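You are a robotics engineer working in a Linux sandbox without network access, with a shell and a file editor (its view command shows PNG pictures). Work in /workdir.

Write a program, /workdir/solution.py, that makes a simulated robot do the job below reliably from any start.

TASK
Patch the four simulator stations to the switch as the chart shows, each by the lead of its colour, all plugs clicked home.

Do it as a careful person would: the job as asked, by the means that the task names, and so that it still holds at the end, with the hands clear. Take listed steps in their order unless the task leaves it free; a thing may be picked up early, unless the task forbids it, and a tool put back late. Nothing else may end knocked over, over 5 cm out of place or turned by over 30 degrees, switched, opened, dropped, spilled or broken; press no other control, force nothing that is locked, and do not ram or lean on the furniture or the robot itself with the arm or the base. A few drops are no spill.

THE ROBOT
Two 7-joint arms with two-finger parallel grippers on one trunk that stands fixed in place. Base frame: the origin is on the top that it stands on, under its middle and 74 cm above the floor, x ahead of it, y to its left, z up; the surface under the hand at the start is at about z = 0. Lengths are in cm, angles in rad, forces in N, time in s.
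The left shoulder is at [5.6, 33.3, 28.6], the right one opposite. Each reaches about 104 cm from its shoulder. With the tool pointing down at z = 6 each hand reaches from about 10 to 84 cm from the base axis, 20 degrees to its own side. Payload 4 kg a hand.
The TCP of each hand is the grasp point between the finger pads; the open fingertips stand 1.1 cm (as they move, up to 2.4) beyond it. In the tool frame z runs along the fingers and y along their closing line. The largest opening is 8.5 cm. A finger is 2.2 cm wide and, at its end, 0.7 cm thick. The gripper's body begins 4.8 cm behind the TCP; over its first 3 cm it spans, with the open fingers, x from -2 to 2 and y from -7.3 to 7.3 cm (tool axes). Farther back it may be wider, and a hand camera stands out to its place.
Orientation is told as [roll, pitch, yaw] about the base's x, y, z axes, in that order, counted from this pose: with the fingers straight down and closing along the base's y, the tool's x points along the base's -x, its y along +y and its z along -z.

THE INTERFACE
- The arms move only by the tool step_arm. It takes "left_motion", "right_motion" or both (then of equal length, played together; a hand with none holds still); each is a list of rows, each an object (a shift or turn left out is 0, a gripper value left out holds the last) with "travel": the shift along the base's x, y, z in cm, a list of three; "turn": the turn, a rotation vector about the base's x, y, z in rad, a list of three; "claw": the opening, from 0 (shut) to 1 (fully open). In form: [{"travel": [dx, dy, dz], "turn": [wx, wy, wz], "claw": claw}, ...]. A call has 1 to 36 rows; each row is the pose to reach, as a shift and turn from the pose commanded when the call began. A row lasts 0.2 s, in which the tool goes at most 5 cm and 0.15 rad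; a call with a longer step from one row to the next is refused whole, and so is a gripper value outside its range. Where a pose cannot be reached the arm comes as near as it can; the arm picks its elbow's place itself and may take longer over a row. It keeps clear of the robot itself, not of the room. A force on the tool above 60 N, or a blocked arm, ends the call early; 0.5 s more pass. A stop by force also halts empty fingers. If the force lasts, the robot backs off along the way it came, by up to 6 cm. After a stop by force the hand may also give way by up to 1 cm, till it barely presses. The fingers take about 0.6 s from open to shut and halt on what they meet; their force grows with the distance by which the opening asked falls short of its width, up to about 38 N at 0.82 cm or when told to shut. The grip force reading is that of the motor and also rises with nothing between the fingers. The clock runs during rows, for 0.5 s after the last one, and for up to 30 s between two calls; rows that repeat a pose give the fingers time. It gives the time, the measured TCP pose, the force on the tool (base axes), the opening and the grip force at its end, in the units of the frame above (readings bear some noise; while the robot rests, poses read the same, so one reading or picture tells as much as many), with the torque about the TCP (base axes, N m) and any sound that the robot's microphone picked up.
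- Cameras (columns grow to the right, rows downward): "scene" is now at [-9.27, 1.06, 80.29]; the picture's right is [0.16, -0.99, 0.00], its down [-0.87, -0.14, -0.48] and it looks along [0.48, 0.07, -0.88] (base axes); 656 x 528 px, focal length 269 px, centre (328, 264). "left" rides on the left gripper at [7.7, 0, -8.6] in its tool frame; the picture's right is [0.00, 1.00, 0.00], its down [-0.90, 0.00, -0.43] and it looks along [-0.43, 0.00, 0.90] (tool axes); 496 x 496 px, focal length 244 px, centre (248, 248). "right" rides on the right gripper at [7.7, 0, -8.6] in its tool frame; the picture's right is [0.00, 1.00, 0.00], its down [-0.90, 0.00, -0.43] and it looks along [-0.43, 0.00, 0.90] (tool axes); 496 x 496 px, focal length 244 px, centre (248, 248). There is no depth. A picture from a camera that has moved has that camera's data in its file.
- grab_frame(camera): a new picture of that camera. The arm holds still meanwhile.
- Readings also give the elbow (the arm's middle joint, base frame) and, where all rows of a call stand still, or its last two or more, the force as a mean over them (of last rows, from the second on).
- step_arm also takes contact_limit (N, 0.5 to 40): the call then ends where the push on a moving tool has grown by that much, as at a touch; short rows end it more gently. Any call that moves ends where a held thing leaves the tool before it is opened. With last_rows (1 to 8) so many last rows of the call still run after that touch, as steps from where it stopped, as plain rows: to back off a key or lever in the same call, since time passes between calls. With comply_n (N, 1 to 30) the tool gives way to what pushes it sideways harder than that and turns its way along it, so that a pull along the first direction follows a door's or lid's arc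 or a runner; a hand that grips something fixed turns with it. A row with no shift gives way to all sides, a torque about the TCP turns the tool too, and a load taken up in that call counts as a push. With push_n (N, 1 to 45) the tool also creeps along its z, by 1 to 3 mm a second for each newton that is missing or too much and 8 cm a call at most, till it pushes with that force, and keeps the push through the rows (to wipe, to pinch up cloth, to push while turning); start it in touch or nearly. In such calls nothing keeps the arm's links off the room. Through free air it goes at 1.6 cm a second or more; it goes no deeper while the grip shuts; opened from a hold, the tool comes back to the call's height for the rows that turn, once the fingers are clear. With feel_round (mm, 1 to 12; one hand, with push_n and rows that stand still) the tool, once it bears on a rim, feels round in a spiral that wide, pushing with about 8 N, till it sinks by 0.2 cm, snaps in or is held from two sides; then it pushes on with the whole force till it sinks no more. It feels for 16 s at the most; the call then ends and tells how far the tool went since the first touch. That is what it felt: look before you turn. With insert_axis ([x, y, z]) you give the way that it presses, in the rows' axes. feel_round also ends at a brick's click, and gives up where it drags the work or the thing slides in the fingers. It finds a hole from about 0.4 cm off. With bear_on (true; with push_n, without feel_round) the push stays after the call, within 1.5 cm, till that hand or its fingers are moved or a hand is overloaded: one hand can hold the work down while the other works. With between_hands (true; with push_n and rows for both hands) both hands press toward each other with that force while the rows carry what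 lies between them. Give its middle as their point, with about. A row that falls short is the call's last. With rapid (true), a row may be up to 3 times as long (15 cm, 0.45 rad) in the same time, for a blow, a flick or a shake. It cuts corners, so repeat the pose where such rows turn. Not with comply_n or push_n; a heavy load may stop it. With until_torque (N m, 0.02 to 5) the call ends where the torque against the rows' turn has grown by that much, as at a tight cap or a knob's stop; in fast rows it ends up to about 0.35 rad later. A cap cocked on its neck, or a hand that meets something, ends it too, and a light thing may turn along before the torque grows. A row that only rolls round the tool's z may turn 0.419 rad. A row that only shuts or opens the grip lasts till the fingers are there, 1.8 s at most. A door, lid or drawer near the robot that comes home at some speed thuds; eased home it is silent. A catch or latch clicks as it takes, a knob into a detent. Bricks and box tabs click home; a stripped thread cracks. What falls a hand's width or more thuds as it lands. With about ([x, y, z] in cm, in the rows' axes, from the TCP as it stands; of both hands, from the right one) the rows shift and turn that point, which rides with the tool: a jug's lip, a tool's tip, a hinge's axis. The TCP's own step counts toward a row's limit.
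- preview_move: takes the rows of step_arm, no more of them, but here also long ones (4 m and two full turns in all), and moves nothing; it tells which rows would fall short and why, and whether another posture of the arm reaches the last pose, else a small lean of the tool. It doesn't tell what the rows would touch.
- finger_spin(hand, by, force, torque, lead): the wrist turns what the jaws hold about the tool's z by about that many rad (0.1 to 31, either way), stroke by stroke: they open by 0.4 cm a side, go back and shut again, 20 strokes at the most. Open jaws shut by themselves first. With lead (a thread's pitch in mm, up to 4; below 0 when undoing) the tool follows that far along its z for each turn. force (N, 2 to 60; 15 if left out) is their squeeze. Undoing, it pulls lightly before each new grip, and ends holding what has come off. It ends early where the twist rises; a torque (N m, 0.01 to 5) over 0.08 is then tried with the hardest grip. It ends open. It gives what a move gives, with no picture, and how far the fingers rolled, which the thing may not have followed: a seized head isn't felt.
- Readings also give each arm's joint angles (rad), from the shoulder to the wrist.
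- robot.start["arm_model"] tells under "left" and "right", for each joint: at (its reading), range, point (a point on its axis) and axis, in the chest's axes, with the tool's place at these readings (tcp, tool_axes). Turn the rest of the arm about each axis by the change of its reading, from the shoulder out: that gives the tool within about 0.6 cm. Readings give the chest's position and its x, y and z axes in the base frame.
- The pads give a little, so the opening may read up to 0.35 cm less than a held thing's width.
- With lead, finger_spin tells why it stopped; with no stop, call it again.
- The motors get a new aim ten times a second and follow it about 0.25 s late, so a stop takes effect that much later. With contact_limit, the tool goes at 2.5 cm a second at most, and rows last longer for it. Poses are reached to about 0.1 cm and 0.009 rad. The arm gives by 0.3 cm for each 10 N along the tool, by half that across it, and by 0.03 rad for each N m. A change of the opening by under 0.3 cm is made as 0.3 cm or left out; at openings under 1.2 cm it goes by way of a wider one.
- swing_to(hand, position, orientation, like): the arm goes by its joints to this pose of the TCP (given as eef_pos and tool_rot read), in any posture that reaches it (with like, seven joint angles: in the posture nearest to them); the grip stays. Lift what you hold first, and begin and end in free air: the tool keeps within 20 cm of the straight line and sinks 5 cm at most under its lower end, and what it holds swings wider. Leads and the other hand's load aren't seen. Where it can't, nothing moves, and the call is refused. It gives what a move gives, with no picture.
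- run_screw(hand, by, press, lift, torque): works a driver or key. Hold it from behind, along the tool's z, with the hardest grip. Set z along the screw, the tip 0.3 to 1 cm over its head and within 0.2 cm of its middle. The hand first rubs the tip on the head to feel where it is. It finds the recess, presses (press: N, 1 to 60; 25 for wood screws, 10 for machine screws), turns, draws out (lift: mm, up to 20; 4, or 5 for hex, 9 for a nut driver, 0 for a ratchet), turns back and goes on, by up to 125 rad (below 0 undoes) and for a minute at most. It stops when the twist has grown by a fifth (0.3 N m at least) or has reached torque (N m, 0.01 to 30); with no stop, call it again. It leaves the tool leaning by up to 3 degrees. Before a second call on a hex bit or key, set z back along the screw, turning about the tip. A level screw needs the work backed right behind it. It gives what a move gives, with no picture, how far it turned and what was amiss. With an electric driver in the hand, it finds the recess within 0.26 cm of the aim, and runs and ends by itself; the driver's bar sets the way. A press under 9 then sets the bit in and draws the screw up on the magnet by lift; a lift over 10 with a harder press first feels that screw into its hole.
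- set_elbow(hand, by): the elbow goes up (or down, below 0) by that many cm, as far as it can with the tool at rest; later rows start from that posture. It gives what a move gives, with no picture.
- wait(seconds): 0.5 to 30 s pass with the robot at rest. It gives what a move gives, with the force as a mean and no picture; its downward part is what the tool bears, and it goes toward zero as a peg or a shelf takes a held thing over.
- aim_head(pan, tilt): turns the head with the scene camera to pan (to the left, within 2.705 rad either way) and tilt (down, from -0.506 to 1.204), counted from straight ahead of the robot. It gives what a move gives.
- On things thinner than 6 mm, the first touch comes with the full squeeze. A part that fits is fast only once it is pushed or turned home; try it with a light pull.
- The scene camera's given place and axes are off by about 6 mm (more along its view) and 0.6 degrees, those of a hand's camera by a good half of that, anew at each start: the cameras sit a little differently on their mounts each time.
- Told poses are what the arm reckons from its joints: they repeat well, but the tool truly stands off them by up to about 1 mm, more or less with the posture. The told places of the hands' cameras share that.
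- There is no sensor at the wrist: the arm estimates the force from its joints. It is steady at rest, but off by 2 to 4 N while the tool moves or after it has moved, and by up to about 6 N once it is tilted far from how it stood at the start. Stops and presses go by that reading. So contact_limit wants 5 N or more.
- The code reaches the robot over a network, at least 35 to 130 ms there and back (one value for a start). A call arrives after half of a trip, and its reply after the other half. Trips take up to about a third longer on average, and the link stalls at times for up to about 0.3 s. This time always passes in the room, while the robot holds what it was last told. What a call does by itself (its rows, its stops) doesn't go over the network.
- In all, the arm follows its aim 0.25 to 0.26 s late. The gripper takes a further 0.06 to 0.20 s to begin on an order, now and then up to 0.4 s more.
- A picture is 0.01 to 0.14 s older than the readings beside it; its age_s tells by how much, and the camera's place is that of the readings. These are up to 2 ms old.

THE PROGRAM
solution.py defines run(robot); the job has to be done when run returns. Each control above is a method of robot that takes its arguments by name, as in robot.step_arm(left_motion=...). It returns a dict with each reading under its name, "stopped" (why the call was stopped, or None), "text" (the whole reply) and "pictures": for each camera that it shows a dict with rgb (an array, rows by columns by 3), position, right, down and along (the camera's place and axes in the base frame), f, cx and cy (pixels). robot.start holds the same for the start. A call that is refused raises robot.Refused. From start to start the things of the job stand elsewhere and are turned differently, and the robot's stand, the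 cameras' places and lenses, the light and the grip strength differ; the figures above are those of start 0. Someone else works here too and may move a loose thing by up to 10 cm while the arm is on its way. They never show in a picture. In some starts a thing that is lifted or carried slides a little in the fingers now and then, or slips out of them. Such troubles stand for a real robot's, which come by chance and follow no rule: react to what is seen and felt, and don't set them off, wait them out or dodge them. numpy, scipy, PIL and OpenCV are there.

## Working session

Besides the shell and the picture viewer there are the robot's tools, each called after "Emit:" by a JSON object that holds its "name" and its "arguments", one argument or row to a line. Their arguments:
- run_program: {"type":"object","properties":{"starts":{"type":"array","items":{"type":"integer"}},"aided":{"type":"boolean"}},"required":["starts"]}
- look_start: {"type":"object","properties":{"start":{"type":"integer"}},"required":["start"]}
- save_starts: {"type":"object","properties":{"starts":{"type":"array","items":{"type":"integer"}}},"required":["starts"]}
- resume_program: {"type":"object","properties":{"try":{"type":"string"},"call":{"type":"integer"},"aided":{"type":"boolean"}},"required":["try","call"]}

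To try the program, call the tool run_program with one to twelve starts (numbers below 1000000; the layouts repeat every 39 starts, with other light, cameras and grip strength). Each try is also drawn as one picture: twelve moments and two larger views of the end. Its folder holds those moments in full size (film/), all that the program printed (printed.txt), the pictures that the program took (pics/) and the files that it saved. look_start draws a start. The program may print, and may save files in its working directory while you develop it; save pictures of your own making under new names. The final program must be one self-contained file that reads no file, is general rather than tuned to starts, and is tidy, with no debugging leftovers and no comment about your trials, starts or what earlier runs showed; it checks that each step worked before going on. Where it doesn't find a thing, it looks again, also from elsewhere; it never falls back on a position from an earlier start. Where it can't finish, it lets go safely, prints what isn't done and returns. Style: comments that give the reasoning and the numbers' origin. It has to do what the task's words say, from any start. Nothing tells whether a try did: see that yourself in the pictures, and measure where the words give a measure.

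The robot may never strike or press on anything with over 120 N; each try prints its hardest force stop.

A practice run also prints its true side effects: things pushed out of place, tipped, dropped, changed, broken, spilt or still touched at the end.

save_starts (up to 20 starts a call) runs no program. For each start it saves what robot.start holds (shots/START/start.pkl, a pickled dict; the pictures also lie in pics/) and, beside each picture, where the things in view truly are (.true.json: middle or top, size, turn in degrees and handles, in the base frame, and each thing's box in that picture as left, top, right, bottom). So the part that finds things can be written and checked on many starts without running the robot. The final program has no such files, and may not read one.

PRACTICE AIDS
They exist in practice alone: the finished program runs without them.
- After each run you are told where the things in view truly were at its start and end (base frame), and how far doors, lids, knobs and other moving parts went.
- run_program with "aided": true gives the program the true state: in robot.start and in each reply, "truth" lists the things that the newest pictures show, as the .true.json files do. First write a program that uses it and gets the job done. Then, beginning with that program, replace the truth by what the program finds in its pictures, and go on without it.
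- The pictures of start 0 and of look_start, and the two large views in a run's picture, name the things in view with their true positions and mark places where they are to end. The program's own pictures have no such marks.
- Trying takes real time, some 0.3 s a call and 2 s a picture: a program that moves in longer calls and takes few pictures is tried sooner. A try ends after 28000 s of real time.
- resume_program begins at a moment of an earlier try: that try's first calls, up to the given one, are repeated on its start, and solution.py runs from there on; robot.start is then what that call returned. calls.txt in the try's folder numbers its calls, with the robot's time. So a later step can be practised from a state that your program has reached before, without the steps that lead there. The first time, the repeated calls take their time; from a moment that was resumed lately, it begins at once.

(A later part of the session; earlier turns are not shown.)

```bash
cd /workdir; sed -n 236,392p src/i_job.py
```

```text
        ending = [raised(goal, route.goal), goal] if route.port is None else list(docking_way(goal, route.run_in))
        return self.arm.can_follow([grasp, above] + carry(above, ending[0], route.way) + ending[1:])

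    def grip(self, colour, plug, route, views):
        """Come down over the plug, looking twice on the way, and close on it; gives the grip's frame."""
        arm, grasp = self.arm, grasp_pose(route.frame, route.lean)
        views = showing(views, colour, plug)
        self.park(self.other(arm))
        self.travel(arm, route.posture, raised(grasp, route.frame))
        if not self.can_carry(grasp, route):
            raise Setback(f"the {arm.side} arm can't follow the route for the {colour} plug")
        plug = self.look_again(colour, plug, views)
        arm.move([shifted(grasp_pose(followed(route.frame, plug), route.lean), 2.2 * Z)], contact_limit=SNAG_FORCE)
        frame = followed(route.frame, self.look_again(colour, plug, views))
        grasp = grasp_pose(frame, route.lean)
        if arm.feels_something([shifted(grasp, 1.5 * Z), grasp], 10) and arm.tool[2, 3] > grasp[2, 3] + 0.55:
            raise Setback(f"the fingers met something over the {colour} plug")
        too_high = (arm.tool - frame @ grip_pose(route.lean))[2, 3]
        if too_high > 0.15:             # as the fingers close in, they come off the bench and the knuckles off a box
            arm.set_opening(1.8)
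            arm.feels_something([shifted(arm.tool, -min(too_high, 0.35) * Z)], 10)
        arm.set_opening(0.0)
        if arm.opening < 0.9:
            raise Setback(f"the fingers missed the {colour} boot")
        # The fingers have centred the plug and turned it parallel to them.
        held = np.linalg.inv(arm.tool) @ frame
        nose = unit(held[:3, 0] * [1, 0, 1])
        self.held = plug_pose(held[:3, 3] * [1, 0, 1], nose, np.cross(nose, Y * np.sign(held[1, 1])))
        arm.trail = [arm.tool]
        return arm.tool @ self.held

    def check_hold(self, colour):
        """See the plug in the fingers, and follow it if it has slid a little."""
        arm, end_on = self.arm, unit(self.held[:3, 3] - CAMERA_IN_TOOL) @ self.held[:3, 0] > 0.8
        fit = arm.opening > 1.0 and fit_plug([arm.picture()], colour, arm.tool @ self.held, END_ON if end_on else IN_HAND)
        if not fit or fit.misfit > 0.45 or fit.unfilled > 0.32:
            raise Setback(f"the {colour} plug has slipped")
        self.held = np.linalg.inv(arm.tool) @ fit.pose

    def note_width(self, colour, frame):
        """The opening tells across which side the plug is held: True for the wide one."""
        wide_grip = self.arm.opening > WIDE_GRIP
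        self.felt[colour] = frame if wide_grip else frame @ QUARTER_ROLL
        return wide_grip

    def lay_down(self, colour, frame, route):
        arm, goal = self.arm, off_bench(route.goal @ np.linalg.inv(self.held))
        above = raised(arm.tool, frame)
        arm.move([above] + carry(above, raised(goal, route.goal), route.way), contact_limit=SNAG_FORCE)
        if arm.opening < 0.9:
            raise Setback(f"the {colour} plug has slipped")
        arm.feels_something([goal], 8)
        self.note_width(colour, route.goal)
        self.held, self.last_seen[colour] = None, route.goal[:3, 3]
        self.let_go()

    def onward_route(self, colour, frame, route):
        """The route is planned anew for the plug as it is held."""
        arm = self.arm
        if arm.opening > SQUARE_GRIP:       # the bench may keep a plug from turning flat between the fingers
            arm.move([shifted(arm.tool, Z)], contact_limit=SNAG_FORCE)
            frame = arm.tool @ self.held
        if not 2 * BOOT_HALF[2] - 0.12 < arm.opening < SQUARE_GRIP:
            raise Setback(f"the fingers closed to {arm.opening:.2f} cm, not squarely on the {colour} boot")
        wide_grip, costs = self.note_width(colour, frame), self.port_costs(colour)
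        for port in [route.port] + [port for port in costs if port != route.port and costs[port] < 7]:
            onward = self.planner(arm, colour).onward(arm.tool, frame, route.lean, port, wide_grip)
            if onward and onward.awkward <= route.awkward + 1 and self.can_carry(arm.tool, onward):
                return onward
        raise Setback(f"as it is held, the {colour} plug can't reach a port")

    def push_from_behind(self, colour, route):
        """For a plug that stands in its port but slides in the fingers: they close on its cord and bear on the boot."""
        arm, self.held, self.last_seen[colour] = self.arm, None, route.goal[:3, 3]
        arm.set_opening(GRIP_OPENING)
        tool = route.goal @ grip_pose(route.lean)
        corner = placed(tool, [np.sign(route.lean) * FINGER_HALF_WIDTH, 0, FINGER_REACH])
        arm.move([shifted(arm.tool, 1.5 * Z)], contact_limit=SNAG_FORCE)
        arm.move([shifted(tool, route.goal[:3, 3] + (BOOT_HALF[0] + UNLATCHED + 0.4) * Z - corner)], contact_limit=SNAG_FORCE)
        arm.set_opening(0.0)
        arm.press_down()

    def off_seat(self, colour, route):
        """The held plug's offset from its seat, as the camera shows it."""
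        self.check_hold(colour)
        return (self.arm.tool @ self.held - route.goal)[:3, 3]

    def finds_port(self, colour, route):
        """Feel for the port from just over it; tells whether the nose has gone in."""
        arm, snaps = self.arm, self.arm.snaps
        # Feeling, the hand turns with the torque on it; so it only pushes gently then, as far as the latch.
        arm.play([{"travel": [0, 0, 0]}] * 5, push_n=10, feel_round=4, insert_axis=[0, 0, -1])
        if arm.snaps > snaps:
            return True
        # A plug that tips over on the rim also sinks, but goes aside by more; it must not be forced.
        offset = self.off_seat(colour, route)
        found = offset[2] + 0.7 * np.hypot(*offset[:2]) < NOSE_LENGTH - 0.25
        if not found and offset[2] < NOSE_LENGTH - 0.1 and np.hypot(*offset[:2]) < 0.8:
            # With its nose caught in the port's mouth, the plug pivots between the fingers as the
            # hand gives way.  The hand stands it upright again by going back over the port.
            seated = route.goal @ np.linalg.inv(self.held)
            arm.feels_something([shifted(seated, offset[2] * Z)], 25, pace=0.05)
            arm.feels_something([shifted(arm.tool, (UNLATCHED - 0.3 - offset[2]) * Z)], 14, pace=0.05)
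            found = arm.snaps > snaps or self.off_seat(colour, route)[2] < UNLATCHED + 0.2
        if not found:
            arm.move([shifted(arm.tool, (NOSE_LENGTH + 0.7 - min(offset[2], NOSE_LENGTH)) * Z)], contact_limit=SNAG_FORCE)
        return found

    def sweep_port(self, route):
        """The nose may have ridden over a cord on the port: it skims the box from the front and shoves that cord behind."""
        skimming = shifted(route.goal @ np.linalg.inv(self.held), (NOSE_LENGTH + 0.08) * Z)
        front = shifted(skimming, (0.6 - BOX_FRONT) * X)
        self.arm.move([shifted(front, 0.7 * Z), front], contact_limit=SNAG_FORCE)
        if not self.arm.feels_something([shifted(skimming, 0.6 * X)], 8):
            self.arm.move([shifted(skimming, 0.1 * Z)], contact_limit=SNAG_FORCE)

    def push_home(self, colour, route):
        """Feel for the port and push till the latch clicks."""
        arm, snaps = self.arm, self.arm.snaps
        self.check_hold(colour)
        arm.move([docking_way(route.goal @ np.linalg.inv(self.held), route.run_in)[1]], contact_limit=SNAG_FORCE)
        if not self.finds_port(colour, route):
            self.sweep_port(route)
            if not self.finds_port(colour, route):
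                raise Setback(f"the {colour} plug has missed its port")
        if arm.snaps > snaps:
            return
        arm.press_down()
        if arm.snaps == snaps and arm.is_held_sideways():
            self.push_from_behind(colour, route)
        if arm.snaps == snaps:
            raise Setback(f"the {colour} plug did not click home")

    def plug_in(self, colour, frame, route):
        arm, route = self.arm, self.onward_route(colour, frame, route)
        self.misses.append(route.goal)
        arm.move([raised(arm.tool, frame)], contact_limit=SNAG_FORCE)
        self.check_hold(colour)
        front = docking_way(route.goal @ np.linalg.inv(self.held), route.run_in)[0]
        arm.move(carry(arm.tool, front, route.way), contact_limit=SNAG_FORCE)
        self.push_home(colour, route)
        self.filled[route.port], self.presses[route.port], self.held = colour, [], None
        del self.felt[colour], self.misses[-1]
        self.release(route.goal)

    def release(self, seat):
        """Take the fingers off a seated plug, and withdraw."""
        self.arm.set_opening(GRIP_OPENING)
        self.back_away(self.arm, [-DRAW_BACK * self.arm.tool[:3, 2], DRAW_BACK * Z])
        self.withdraw(self.arm, upward=not leans_forward(seat))

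    def let_go(self):
        """Take a held plug back the way it came, open, and withdraw."""
        arm, held, self.held = self.arm, self.held, None
        try:
            if held is not None and arm.opening > 0.9 and len(arm.trail) > 1:
                start, *rest = arm.trail
```

```bash
cd /workdir; cat src/c_route.py
```

```text
# ---------------------------------------------------------------- routes of a plug

SEATED_HEIGHT = BOX_TOP + BOOT_HALF[0]                  # of the boot's middle
CARRY_HEIGHT = SEATED_HEIGHT + NOSE_LENGTH + 0.35       # the nose just clears the boxes
DRAW_BACK = 4.5                                         # takes the fingers off a seated plug and its cord
# Leans of the fingers from the plug's axis (see grip_pose), the best first.  A flatter hand meets
# the bench when it takes the plug; a steeper one meets it, or the boxes, when it plugs in.
PLUGGING_LEANS = np.radians([54, 46, 62, 38, 70, -62, 30, -54, -48, 24])
CARRYING_LEANS = np.radians([80, 62, 100, -80, 48, 118, 34])

AWKWARD_COST = 12.0             # costs count roughly in rad of joint travel; a plain route has 3 to 8

# A route: the posture over the plug, the plug's frame and the lean of the grip, the frame's pose at
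# the goal, the kind of way there (see carry), and for a port its number, the level run before it
# and how awkwardly the hand leans there.
Route = namedtuple("Route", "cost posture frame lean goal way port run_in awkward", defaults=(None, None, 0.0))


def wrapped(angle):
    return (angle + np.pi) % (2 * np.pi) - np.pi


def _heading_and_tilt(tools):
    axes = tools[..., :3, :3] @ TOOL_DOWN
    quaternion = Rotation.from_matrix(axes).as_quat()
    heading = 2 * np.arctan2(quaternion[..., 2:3], quaternion[..., 3:])
    return heading, Rotation.from_matrix(turn(-heading * Z) @ axes).as_rotvec()


def swivel_between(a, b, near=0.0):
    """The hand's turn about the vertical from a to b; of the possible ones, that nearest to the one given."""
    change = (_heading_and_tilt(b)[0] - _heading_and_tilt(a)[0])[..., 0]
    return near + wrapped(change - near)


def carry(a, b, way):
    """Tool poses from a to b.

    The way is three numbers: about how far the hand swivels; how much its tilting comes
    before (above 0) or after its swivelling, which steers round a straight wrist; and how
    high it is hoisted at the start, to come down again on the second half.
    """
    (heading, tilt), (_, end_tilt) = _heading_and_tilt(a), _heading_and_tilt(b)
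    swivel, haste, hoist = swivel_between(a, b, way[..., 0])[..., None], way[..., 1:2], way[..., 2:] * Z
    return [pose(a[..., :3, 3] + share * (b[..., :3, 3] - a[..., :3, 3]) + height * hoist,
                 turn((heading + (share - early) * swivel) * Z) @ turn(tilt + (share + early) * (end_tilt - tilt)) @ TOOL_DOWN)
            for share, height in ((0.0, 1.0), (0.2, 1.0), (0.4, 0.9), (0.6, 0.5), (0.8, 0.15), (1.0, 0.0))
            for early in [haste * share * (1 - share)]]


def grip_frames(plug):
    """The plug's frame for each way that the hand could come at it, the best first."""
    frames = []
    for quarter in range(4):
        axes = plug[:3, :3] @ turn(quarter * np.pi / 2 * X)
        roll = np.arctan2(axes[2, 1], axes[2, 2])
        if abs(axes[2, 0]) > 0.9:                       # standing: any face will do
            frames.append((0.0, pose(plug[:3, 3], axes)))
            continue
        # Closing fingers mostly turn the plug flat between them, so the hand need not match its roll:
        # it follows as far as it stays clear of the bench, or rolls to keep its knuckles off a box.
        for hand_roll in (np.clip(roll, -0.3, 0.3), -0.13, 0.13, -0.26, 0.26, -0.42, 0.42):
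            if abs(hand_roll - roll) < 0.8:
                frames.append((0.5 * abs(hand_roll) + abs(hand_roll - roll),
                               pose(plug[:3, 3], axes @ turn((hand_roll - roll) * X))))
    return [frame for _, frame in sorted(frames, key=lambda item: item[0])]


def off_bench(tool):
    """The same pose, raised if a corner of the open fingers would meet the bench."""
    corners = np.array([(x, y, FINGER_REACH) for x in (-FINGER_HALF_WIDTH, FINGER_HALF_WIDTH) for y in (-1.6, 1.6)])
    lowest = (corners @ tool[2, :3]).min() + tool[2, 3]
    return shifted(tool, max(0.0, 0.12 - lowest) * Z)


def grasp_pose(frame, lean):
    return off_bench(frame @ grip_pose(lean))


def followed(frame, plug):
    """A grip's frame moved onto a newer sighting of its plug, keeping the hand's roll."""
    return pose(plug[:3, 3], turn(np.cross(frame[:3, 0], plug[:3, 0])) @ frame[:3, :3])


def raised(tools, plugs):
    """The same poses with the plug at carrying height."""
    return shifted(tools, np.maximum(CARRY_HEIGHT - plugs[..., 2:3, 3], 4.0) * Z)


def is_wide_grip(frame, plug):
    """Do fingers that close along the frame's y take the plug across its wide side?"""
    return abs(frame[:3, 1] @ plug[:3, 1]) > np.sqrt(0.5)


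def seat_poses(rail, port, wide_grip):
    """Poses of the gripped plug's frame in a port; the port's wide side lies along the row."""
    tops = [-X, X] if wide_grip else [-Y, Y]
    return [rail @ plug_pose([0, PORT_OFFSETS[port], SEATED_HEIGHT], -Z, top) for top in tops]


def leans_forward(seat):
    """Does the hand lean toward the robot when it has the plug's frame at this pose?"""
    return seat[0, 2] < -0.5


def docking_way(seated_tool, run_in):
    """In front of the port, over it, in it, and drawn back.

    The plug comes in level from the front, under the arches of other leads;
    its nose sweeps away a cord that lies on the port.
    """
    over = shifted(seated_tool, (CARRY_HEIGHT - SEATED_HEIGHT) * Z)
    return shifted(over, -run_in * X), over, seated_tool, shifted(seated_tool, -DRAW_BACK * seated_tool[:3, 2])


class Chains:
    """Many trial motions at once: each has a posture, the pose it stands at, its slack, cost and choices."""

    def __init__(self, **columns):
        self.__dict__.update(columns)

    @classmethod
    def starting(cls, postures, tool, costs):
        count = len(postures)
        return cls(q=postures, first=postures, number=np.arange(count), cost=costs + np.zeros(count),
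                   tool=np.tile(tool, (count, 1, 1)), slack=np.full(count, np.inf))

    def __len__(self):
        return len(self.q)

    def where(self, index, **more):
        return Chains(**{**{name: column[index] for name, column in vars(self).items()}, **more})

    def follow(self, room, waypoints):
        """The chains that get through the waypoints."""
        q, slack = room.trace(self.q, waypoints, self.slack)
        alive = slack > 0
        return self.where(alive, q=q[alive], slack=slack[alive],
                          tool=np.broadcast_to(waypoints[-1], self.tool.shape)[alive])

    def carried(self, room, waypoints, hoist=0.0):
        """The chains that get to the first waypoint by some way, and through the rest; the best first."""
        index, ways = [], []
        for i, short in enumerate(swivel_between(self.tool, waypoints[0])):
            swivels = [short, short - np.copysign(2 * np.pi, short)][:1 + (abs(short) > 1.4)]
            ways += product(swivels, (0.0, 0.7, -0.7), {hoist, 0.6 * hoist, 0.0})
            index += [i] * (len(ways) - len(index))
        ways = np.array(ways)
        going = self.where(index, way=ways, cost=self.cost[index] + np.abs(ways - hoist * Z) @ [0.8, 0.5, 0.35])
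        going = going.follow(room, carry(going.tool, waypoints[0], ways) + list(waypoints[1:]))
        # The true grip differs by some mm from the planned one, which a tight way may not bear.
        going.cost = going.cost + np.interp(going.slack, (0.0, 0.8, 2.0), (6.0, 1.8, 0.0))
        return going.where(np.argsort(going.cost))


class RoutePlanner:
    """Finds a grip and postures in which one arm can take a plug all the way to its goal."""

    def __init__(self, room, joints, misses, anchor):
        self.room, self.joints, self.misses, self.anchor = room, joints, misses, anchor

    def hoist(self, frame):
        """The cord from a station near the rail's end often falls round that end, where it would catch.

        It comes free if its other plug is first lifted till the cord is nearly straight.
        """
        if self.anchor is None or PORT_OFFSETS[self.anchor] - RAIL_RIGHT > CORD_LENGTH / 3:
            return 0.0
        far = np.linalg.norm((frame[:3, 3] - port_points(self.room.rail)[self.anchor])[:2])
        return np.sqrt(max((TETHER - 10) ** 2 - far ** 2, 0))

    def winding(self, frame, port, swivels):
        """The cost of swivels that wind the cord round the fingers, till it is so short that it pulls its first plug out.

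        That takes over half a turn of the plug against the line from the anchor.  If the plug
        points back along that line, there is no telling on which side the cord passes it.
        """
        if self.anchor is None:
            return 0.0
        anchor, goal = port_points(self.room.rail)[[self.anchor, port]]
        start, end, nose = [np.arctan2(-v[1], -v[0]) for v in (frame[:3, 3] - anchor, goal - anchor, np.cross(frame[:3, 1], Z))]
        bend, spare = wrapped(nose - start), TETHER - np.linalg.norm(goal - anchor)
        wound = (abs(bend) < 2.6) & (np.abs(bend + swivels - (end - start)) > 3.6)
        return wound * (6.0 + 3.0 * max(10 - spare, 0))         # a turn round the fingers takes up 10 cm

    def awkwardness(self, port, seat):
        """A hand that leans over filled ports, or back among the arches, tends to hook a cord; then it does so again."""
        back, left = seat[:3, 2] @ self.room.rail[:3, :2]
        cords = sum(back > 0.5 or left * (PORT_OFFSETS[other] - PORT_OFFSETS[port]) > 1 for other in self.room.filled)
        return cords and AWKWARD_COST + 0.7 * cords + 6.0 * sum(np.allclose(seat, miss, atol=0.9) for miss in self.misses)

    def meets_neighbour(self, port, seat, lean):
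        """Fingers that lean by over 30 degrees along the row come down on a plug in the switch's next port."""
        toward = seat[:3, 2] @ self.room.rail[:3, 1]
        return abs(lean) > 0.55 and any(1 < toward * (PORT_OFFSETS[other] - PORT_OFFSETS[port]) < 1.2 * SWITCH_PITCH
                                        for other in self.room.filled)

    def may_reach(self, tools):
        """A quick test: the wrist, 31 cm behind the TCP, between elbow folded and elbow stretched."""
        wrist = tools[..., :3, 3] - 31 * tools[..., :3, 2]
        far = np.linalg.norm(wrist - self.room.linkage.points[1], axis=-1)
        return (far > 25) & (far < 72.5) & self.room.hand_fits(tools) & self.room.wrist_fits(wrist)

    def is_cramped(self, postures, tool, seat):
        """For postures drawn back from a seat: is the hand's best way out from among the cords barred?"""
        way_out = -X if leans_forward(seat) else unit(Z - tool[:3, 2])
        return self.room.trace(postures, [shifted(tool, 8 * way_out)])[1] <= 0

    def lift(self, plug, lean):
        """The grip's frame and the chains that have lifted the plug with this lean; or None."""
        frames = grip_frames(plug)
        grasps = np.array([grasp_pose(frame, lean) for frame in frames]).reshape(-1, 4, 4)
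        for i in np.flatnonzero((grasps[:, 2, 2] < -0.35) & self.may_reach(grasps))[:2]:
            above = raised(grasps[i], frames[i])
            q = self.room.postures(above, self.joints)
            askew = np.sort(np.abs(frames[i][:3, 1] @ plug[:3, 1:3]))[0]
            chains = Chains.starting(q, above, 0.6 * swing_length(self.joints, q) + 12 * askew)
            chains = chains.follow(self.room, [grasps[i], above])
            if len(chains):
                return frames[i], chains
        return None

    def dock(self, chains, frame, lean, port, wide_grip):
        """{a chain's number: its best Route into the port}."""
        routes = {}
        options = [(awkward + 2.0 * (run_in < 2), seat, run_in, awkward)
                   for seat in seat_poses(self.room.rail, port, wide_grip) for run_in in (4.0, 1.0)
                   for awkward in [self.awkwardness(port, seat)] if not self.meets_neighbour(port, seat, lean)]
        for extra, seat, run_in, awkward in sorted(options, key=lambda option: option[0]):
            waypoints = np.array(docking_way(seat @ grip_pose(lean), run_in))
            hopeful = chains.where([number not in routes or routes[number].cost > cost + extra + 1.5
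                                    for number, cost in zip(chains.number, chains.cost)])
            if len(hopeful) and self.may_reach(waypoints).all():
                done = hopeful.carried(self.room, waypoints, self.hoist(frame))
                cramped = self.is_cramped(done.q, waypoints[-1], seat) if len(done) else 0
                costs = done.cost + extra + 2.5 * cramped + self.winding(frame, port, done.way[:, 0])
                for cost, number, first, way in zip(costs, done.number, done.first, done.way):
                    if number not in routes or cost < routes[number].cost:
                        routes[number] = Route(cost, first, frame, lean, seat, way, port, run_in, awkward)
        return routes

    def to_port(self, plug, lean, ports, doubt):
        """The best Route with this lean into one of the ports ({port: its cost}); or None.

        The plug may lie on its other face than it seems to; a posture that
        has no way for that case costs the doubt more.
        """
        frame, chains = self.lift(plug, lean) or (None, None)
        routes = []
        for port, cost in ports.items() if chains else ():
            wide_grip = is_wide_grip(frame, plug)
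            likely = self.dock(chains, frame, lean, port, wide_grip)
            other = self.dock(chains, frame, lean, port, not wide_grip) if doubt else {}
            routes += [route._replace(cost=route.cost + cost + doubt * (number not in other or other[number].awkward > 0))
                       for number, route in likely.items()]
            routes += [route._replace(cost=route.cost + cost + 3 * doubt) for route in other.values()]
        return min(routes, key=lambda route: route.cost, default=None)

    def onward(self, tool, frame, lean, port, wide_grip):
        """The Route into the port for a plug that is in the fingers; or None."""
        chains = Chains.starting(self.joints[None], tool, 0.0).follow(self.room, [raised(tool, frame)])
        return self.dock(chains, frame, lean, port, wide_grip).get(0) if len(chains) else None

    def to_spot(self, frame, chains, lean, spot):
        """The Route by which one of the chains lays the plug on a spot of the bench; or None."""
        goal = grasp_pose(spot, lean)
        done = chains.carried(self.room, [raised(goal, spot), goal]) if self.may_reach(goal) else ()
        return Route(done.cost[0], done.first[0], frame, lean, spot, done.way[0]) if len(done) else None

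    def to_seated(self, port, offset, lean):
        """The best Route along the fingers to a plug that stands in its port, so far off its seat; or None."""
        routes = []
        for seat in seat_poses(self.room.rail, port, True) + seat_poses(self.room.rail, port, False):
            frame, awkward = shifted(seat, offset), self.awkwardness(port, seat)
            _, _, grasp, back = docking_way(frame @ grip_pose(lean), 0)
            q = self.room.postures(back, self.joints) if self.may_reach(grasp) and not self.meets_neighbour(port, seat, lean) else ()
            done = Chains.starting(q, back, 0.6 * swing_length(self.joints, q)).follow(self.room, [grasp, back]) if len(q) else ()
            if len(done):
                costs = done.cost + awkward + 2.5 * self.is_cramped(done.q, back, seat)
                routes.append(Route(costs.min(), done.first[costs.argmin()], frame, lean, seat, None, port, 0, awkward))
        return min(routes, key=lambda route: route.cost, default=None)

    def pull(self, hold, lean, goals):
        """(posture, way): down over a cord, with it to the bench before the boxes, and on to one of the goals; or None."""
        frame, chains = self.lift(hold, lean) or (None, None)
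        out = min(self.room.rail[0, 3] - 9 - hold[0, 3], 0) * X
        for goal in goals if chains else ():
            grasp = grasp_pose(frame, lean)
            low = [off_bench(shifted(grasp, shift * [1, 1, 0] - grasp[2, 3] * Z)) for shift in (out, goal - hold[:3, 3])]
            way = [raised(grasp, frame), grasp, shifted(grasp, out), *low]
            done = chains.follow(self.room, way)
            if len(done):
                return done.first[done.cost.argmin()], way
        return None
```

```bash
cd /workdir; cat src/a_head.py src/d_arm.py
```

```text
"""Patch the simulator stations to the switch as the chart shows.

The plugs lie flat and the ports face up.  A plug is therefore held with the
hand leaning back over its cord, so that a quarter turn stands it upright with
the hand leaning toward the robot, clear of the chart.  Where the plug lies so
that no arm can lean that way, it is first lifted from above, laid on a free
spot and gripped anew there.  Lengths are in cm, angles in rad, forces in N.
"""
from collections import Counter, namedtuple
from functools import cached_property
from itertools import combinations, islice, permutations, product

import cv2
import numpy as np
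from scipy import ndimage
from scipy.optimize import least_squares
from scipy.spatial.transform import Rotation

X, Y, Z = np.eye(3)
TOOL_DOWN = np.diag([-1.0, 1.0, -1.0])      # tool axes at roll = pitch = yaw = 0

# The plug, measured in close pictures.  Its frame sits in the middle of the
# coloured boot: x toward the nose, y across the fingers, z out of the top face.
BOOT_HALF = np.array([1.2, 0.70, 0.65])
NOSE_LENGTH = 1.3
RELIEF_LENGTH = 1.1                         # the cone between boot and cord
CORD_RADIUS, CORD_LENGTH = 0.18, 44
TETHER = CORD_LENGTH - 7                    # less the bends at its ends
ARCH_REACH, ARCH_HEIGHT = 10.0, 22.0        # a patched lead's arch sags this far before the ports, and stands this high

# The boxes on the rail, triangulated with the hand cameras.  The rail's frame lies
# on the bench under the switch's last port: x toward the chart, y along the row.
BOX_TOP = 6.24
BOX_FRONT, BOX_BACK = 2.3, 4.9              # from the row of ports
SWITCH_PITCH, STATION_PITCH, SWITCH_TO_STATION = 3.4, 5.6, 7.2
SWITCH_PORTS, STATIONS = 5, 4
PORT_OFFSETS = np.r_[SWITCH_PITCH * np.arange(SWITCH_PORTS)[::-1],
                     -SWITCH_TO_STATION - STATION_PITCH * np.arange(STATIONS)]
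RAIL_LEFT, RAIL_RIGHT = PORT_OFFSETS[0] + 2.0, PORT_OFFSETS[-1] - 2.7
CHART_SLOPE, CHART_HEIGHT = 0.586, 26.5     # the chart leans back by 30 degrees
WALL_BEHIND = 28.0                          # the wall begins behind the chart's rear foot

# The finger, from the robot's description.
FINGER_REACH, FINGER_HALF_WIDTH, FULL_OPENING = 2.4, 1.1, 8.5
GRIP_OPENING = 2.4                          # 5 mm of play on each side of the boot
TIP_GAP = 0.33                              # the fingers pass over a cord without pressing it


class Setback(Exception):
    """A step did not work out; the caller lets go, looks again and retries."""


class Touch(Setback):
    """A guarded move has met something."""


def unit(v):
    return v / np.linalg.norm(v, axis=-1, keepdims=True)


def turn(vector):
    return Rotation.from_rotvec(vector).as_matrix()


def turn_between(a, b):
    """Rotation vector (base axes) that takes the axes of a into those of b."""
    return Rotation.from_matrix(b[..., :3, :3] @ np.swapaxes(a[..., :3, :3], -1, -2)).as_rotvec()


def pose(position, axes):
    """4 x 4 pose(s) from position(s) and 3 x 3 axes."""
    position, axes = np.asarray(position, float), np.asarray(axes, float)
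    out = np.zeros(np.broadcast_shapes(position.shape[:-1], axes.shape[:-2]) + (4, 4))
    out[..., :3, :3], out[..., :3, 3], out[..., 3, 3] = axes, position, 1.0
    return out


def shifted(poses, by):
    return pose(poses[..., :3, 3] + by, poses[..., :3, :3])


def placed(frame, points):
    """Points given in a frame, in the base's axes."""
    return np.asarray(points, float) @ frame[:3, :3].T + frame[:3, 3]


def nudged(frame, change):
    """A pose shifted and turned in its own axes by six numbers."""
    return frame @ pose(change[:3], turn(change[3:]))


def blend(a, b, share):
    """The pose a given share of the way from a to b, straight and turning evenly."""
    position = a[..., :3, 3] + share * (b[..., :3, 3] - a[..., :3, 3])
    return pose(position, turn(share * turn_between(a, b)) @ a[..., :3, :3])


def steps_between(a, b, shift, angle):
    far = np.linalg.norm(b[..., :3, 3] - a[..., :3, 3], axis=-1).max()
    wide = np.linalg.norm(turn_between(a, b), axis=-1).max()
    return max(1, int(np.ceil(max(far / shift, wide / angle))))


def plug_pose(position, nose, top):
    nose, top = np.broadcast_arrays(np.asarray(nose, float), np.asarray(top, float))
    return pose(position, np.stack([nose, np.cross(top, nose), top], -1))


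def grip_pose(lean):
    """The tool's pose in the plug's frame; lean is the angle between fingers and plug.

    The fingers' low corner stays TIP_GAP above the face the plug lies on.  Their
    front corner stays 0.35 behind the boot's front, which ends on the box, unless
    that would take them off the boot: such a steep grip only serves for carrying.
    The camera is on the nose's side; a lean below 0 has it on the cord's side.
    """
    sine, cosine = abs(np.sin(lean)), np.cos(lean)
    along, camera_side = np.array([cosine, 0.0, -sine]), np.sign(lean) * np.array([sine, 0.0, cosine])
    tip = np.array([max(BOOT_HALF[0] - 0.35 - FINGER_HALF_WIDTH * sine, 0.0), 0.0,
                    TIP_GAP - BOOT_HALF[2] + FINGER_HALF_WIDTH * abs(cosine)])
    return pose(tip - FINGER_REACH * along, np.c_[camera_side, np.cross(along, camera_side), along])

# ---------------------------------------------------------------- driving an arm

CAMERA_IN_TOOL = np.array([7.7, 0.0, -8.6])
PARKED = np.array([-1.6, 0.45, -1.0, 1.5, 0.4, 1.4, 2.3])   # elbow out, hand high beside the rail
SNAG_FORCE = 15                 # well over the force reading's drift, and harmless to a cord
TUG_FORCE = 11                  # a cord pulled harder than this can unlatch its plug


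class View:
    """A picture and the pose of its camera; a hand's picture also knows the hand's pose and opening."""

    def __init__(self, picture, mount=np.eye(4), tool=None, opening=None):
        axes = np.c_[picture["right"], picture["down"], picture["along"]]
        self.rgb = np.ascontiguousarray(picture["rgb"], np.uint8)
        self.told = pose(picture["position"], Rotation.from_matrix(axes).as_matrix())
        self.camera = self.told @ mount
        self.focal = picture["f"]
        self.centre = np.array([picture["cx"], picture["cy"]]) - 0.5
        self.tool, self.opening = tool, opening

    def project(self, points, camera=None):
        camera = self.camera if camera is None else camera
        local = (points - camera[:3, 3]) @ camera[:3, :3]
        return self.centre + self.focal * local[..., :2] / np.maximum(local[..., 2:], 0.1)

    def rays(self, pixels):
        local = (np.asarray(pixels) - self.centre) / self.focal
        return unit(local @ self.camera[:3, :2].T + self.camera[:3, 2])

    def at_height(self, pixels, z):
        rays = self.rays(pixels)
        return self.camera[:3, 3] + rays * (z - self.camera[2, 3]) / np.minimum(rays[..., 2:], -1e-3)

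    def scale_at(self, point):
        """Pixels to the cm."""
        return self.focal / max((point - self.camera[:3, 3]) @ self.camera[:3, 2], 0.1)

    def sample(self, points, image=None):
        """The picture's values at a grid of points; 0 outside it."""
        pixels = np.clip(self.project(points), -9, 2000).astype(np.float32)
        return cv2.remap(self.rgb if image is None else image, pixels[..., 0], pixels[..., 1], cv2.INTER_LINEAR)

    @cached_property
    def colours(self):
        return colour_strengths(self.rgb)

    @cached_property
    def unhidden(self):
        """1 where the camera's own hand can't be in the way."""
        mask = np.ones(self.rgb.shape[:2], np.uint8)
        if self.tool is not None:
            gap = self.opening / 2
            tip = FINGER_REACH - 1.3 * (self.opening / FULL_OPENING) ** 2
            # Finger, its joint, the links and the palm, as boxes (low and high corner) in the tool's frame.
            boxes = [((-1.2, gap, -2.5), (1.2, gap + 1.2, tip + 0.1)),
                     ((-1.4, gap + 0.1, -4.0), (1.5, gap + 3.2, tip - 4.1)),
                     ((-2.0, 0.6, -8.0), (2.0, 7.3, tip - 6.0))]
            for low, high in boxes + [((-2.2, -2.0, -8.0), (2.2, 2.0, -5.5))]:
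                for side in (1, -1):
                    corners = np.array(list(product(*zip(low, high)))) * [1, side, 1]
                    pixels = self.project(placed(self.tool, corners))
                    cv2.fillConvexPoly(mask, cv2.convexHull(np.clip(pixels, -3000, 3000).astype(np.int32)), 0)
        return mask


class Arm:
    """One arm: its latest readings and its moves."""

    def __init__(self, robot, side):
        self.robot, self.side = robot, side
        self.linkage = Linkage(robot.start["arm_model"][side], np.array(robot.start["chest position"]))
        self.mount = np.eye(4)      # the camera's true pose in the frame of its told one
        self.rail = None            # the rail as this arm has measured it
        self.parked = False
        self.trail = []             # the poses that its rows have passed
        self.snaps = 0              # heard during its calls: a latch snaps as it takes
        self.heard_pop = False      # a plug pops as it leaves its port
        self.read(robot.start)

    def read(self, reply):
        axes = Rotation.from_euler("xyz", reply[self.side + "_tool_rot"]).as_matrix() @ TOOL_DOWN
        self.tool = pose(reply[self.side + "_eef_pos"], axes)
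        self.joints = np.array(reply[self.side + "_joint angles"])
        self.opening = reply[self.side + "_gripper_width"]
        self.force = np.array(reply[self.side + "_force"])
        return self.listen(reply)

    def listen(self, reply):
        sounds = " ".join(line for line in reply["text"].splitlines() if line.startswith("heard"))
        self.snaps += sounds.count("snap")
        self.heard_pop |= "pop" in sounds
        return reply

    def play(self, rows, **options):
        try:
            return self.read(self.robot.step_arm(**{self.side + "_motion": rows}, **options))
        except self.robot.Refused as refusal:
            raise Setback(f"a move was refused: {refusal}") from None

    def rows_through(self, waypoints, pace):
        """Poses for successive rows, gathering and losing speed gently.

        A row goes up to 3.2 cm and 0.12 rad.  No joint turns by over 0.17 rad in one:
        at about 0.21 it lags, and the elbow leaves the way that was checked.
        """
        way, lengths, q = [self.tool], [], self.joints[None]
        for start, end in zip([self.tool, *waypoints], waypoints):
            count = steps_between(start, end, 3.2, 0.12)
            for k in range(1, count + 1):
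                last, goal = way[-1], blend(start, end, k / count)
                change = self.linkage.step(q, goal, 1e-3)[0] - self.linkage.step(q, last, 1e-3)[0]
                q = q + self.linkage.step(q, goal, 1e-3)[0]
                way.append(goal)
                lengths.append(max(np.linalg.norm(goal[:3, 3] - last[:3, 3]) / 3.2, np.abs(change).max() / 0.17,
                                   np.linalg.norm(turn_between(last, goal)) / 0.12, 1e-6))
        marks = np.r_[0, np.cumsum(lengths)]
        count = int(np.ceil(marks[-1] / pace)) + (2 if marks[-1] > 0.3 * pace else 0)
        speeds = np.minimum(np.minimum(np.arange(count) + 1, count - np.arange(count)), 3)
        poses = []
        for done in np.cumsum(speeds) / speeds.sum() * marks[-1]:
            leg = min(np.searchsorted(marks, done) - 1, len(lengths) - 1)
            poses.append(blend(way[leg], way[leg + 1], (done - marks[leg]) / lengths[leg]))
        return np.array(poses)

    def rows_to(self, poses):
        """Rows count from the present pose; past half a turn, they go on the same way round."""
        rows, turned = [], np.zeros(3)
        for goal in poses:
            short = turn_between(self.tool, goal)
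            turned = min(short, short - 2 * np.pi * unit(short + 1e-9), key=lambda each: np.linalg.norm(each - turned))
            rows.append({"travel": list(goal[:3, 3] - self.tool[:3, 3]), "turn": list(turned)})
        return rows

    def can_follow(self, waypoints):
        """The robot's own verdict on a way."""
        poses = [blend(a, b, share) for a, b in zip([self.tool, *waypoints], waypoints) for share in (0.5, 1.0)]
        try:
            return "fall short" not in self.robot.preview_move(**{self.side + "_motion": self.rows_to(poses)})["text"]
        except self.robot.Refused:
            return False

    def move(self, waypoints, pace=1.0, **options):
        """Straight ways through the waypoints.  Raises Touch where a contact_limit ends the move."""
        self.parked = False
        poses, opening = self.rows_through(waypoints, pace), self.opening
        while len(poses):
            part = poses[:24]                           # under half a turn a call
            stopped = self.play(self.rows_to(part), **options)["stopped"]
            misses = (np.linalg.norm(part[:, :3, 3] - self.tool[:3, 3], axis=1)
                      + 10 * np.linalg.norm(turn_between(part, self.tool), axis=1))
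            done = misses.argmin() + 1 if stopped else len(part)
            self.trail += list(poses[:done])
            poses = poses[done:]
            if stopped and "left the tool" in stopped and self.opening > opening - 0.1:
                continue                                # the fingers still hold: it was a cord that they had brushed
            if stopped:
                raise (Touch if "as was asked" in stopped else Setback)(f"the {self.side} arm was {stopped}")
            if not self.is_at(part[-1], 0.8, 0.08):
                raise Setback(f"the {self.side} arm fell short of its way")

    def feels_something(self, waypoints, force, pace=1.0):
        """Move till the end, or till the force has grown by so much; tells which."""
        try:
            self.move(waypoints, pace, contact_limit=force)
        except Touch:
            return True
        return False

    def press_down(self, force=45):
        """Push straight down till a latch snaps or the force is reached; then ease off.

        The arm gives like a spring of 15 to 30 N a cm, and rows count from the
        pose asked: so it goes in short steps, and takes back what it didn't sink.
        """
        height, step, snaps = self.tool[2, 3], 0.25, self.snaps
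        for _ in range(20):
            if self.snaps > snaps or self.force[2] > force:
                break
            stopped = self.play([{"travel": [0, 0, -step]}] * 2)["stopped"]
            height = self.tool[2, 3] if stopped else height - step
        self.play([{"travel": [0, 0, self.tool[2, 3] - height]}] * 2)

    def is_held_sideways(self):
        """The tool follows nearly all of a small sideways wiggle, unless what it holds stands in a hole."""
        stroke, relief, ends = 0.8 * self.tool[:3, 1], np.clip(self.force[2] / 20, 0, 0.5) * Z, []
        for travel in (relief + stroke / 2, -stroke, stroke / 2):
            self.play([{"travel": list(travel)}] * 2)
            ends.append(self.tool[:3, 3])
        return (ends[0] - ends[1]) @ stroke < 0.45 * stroke @ stroke

    def is_at(self, goal, distance, angle):
        return (np.linalg.norm(goal[:3, 3] - self.tool[:3, 3]) < distance
                and np.linalg.norm(turn_between(self.tool, goal)) < angle)

    def set_opening(self, opening):
        self.play([{"claw": opening / FULL_OPENING}])

    def swing(self, postures, goal=None):
        """By the joints through the postures, in pieces short enough to stay on the way that was checked.

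        Tells whether the robot has made all the pieces; it may know of no way for one.
        """
        self.parked = False
        start = self.joints
        for i, posture in enumerate(postures):
            count = int(np.abs(posture - start)[:6].max() / 1.0) + 1
            for k in range(1, count + 1):
                like = start + (posture - start) * k / count
                last = goal is not None and i == len(postures) - 1 and k == count
                target = goal if last else self.linkage.forward(like[None])[0][0]
                angles = Rotation.from_matrix(target[:3, :3] @ TOOL_DOWN).as_euler("xyz")
                try:
                    reply = self.read(self.robot.swing_to(hand=self.side, position=list(target[:3, 3]),
                                                          orientation=list(angles), like=list(like)))
                except self.robot.Refused:
                    return False
                if reply["stopped"]:
                    raise Setback(f"the {self.side} arm was stopped: {reply['stopped']}")
            start = posture
        return True

    def picture(self):
        reply = self.listen(self.robot.grab_frame(camera=self.side))
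        return View(reply["pictures"][self.side], self.mount, self.tool, self.opening)


def eye_of(tools):
    return tools[..., :3, :3] @ CAMERA_IN_TOOL + tools[..., :3, 3]


def viewing_pose(target, distance, heading, tilt=(0.0, 0.0)):
    """A tool pose whose camera has the target 14 degrees off the fingers' line, where they never hide it."""
    axes = turn(np.r_[tilt, 0.0]) @ turn(heading * Z) @ TOOL_DOWN
    return pose(target - axes @ (CAMERA_IN_TOOL + distance * np.array([-0.24, 0.0, 0.97])), axes)
```

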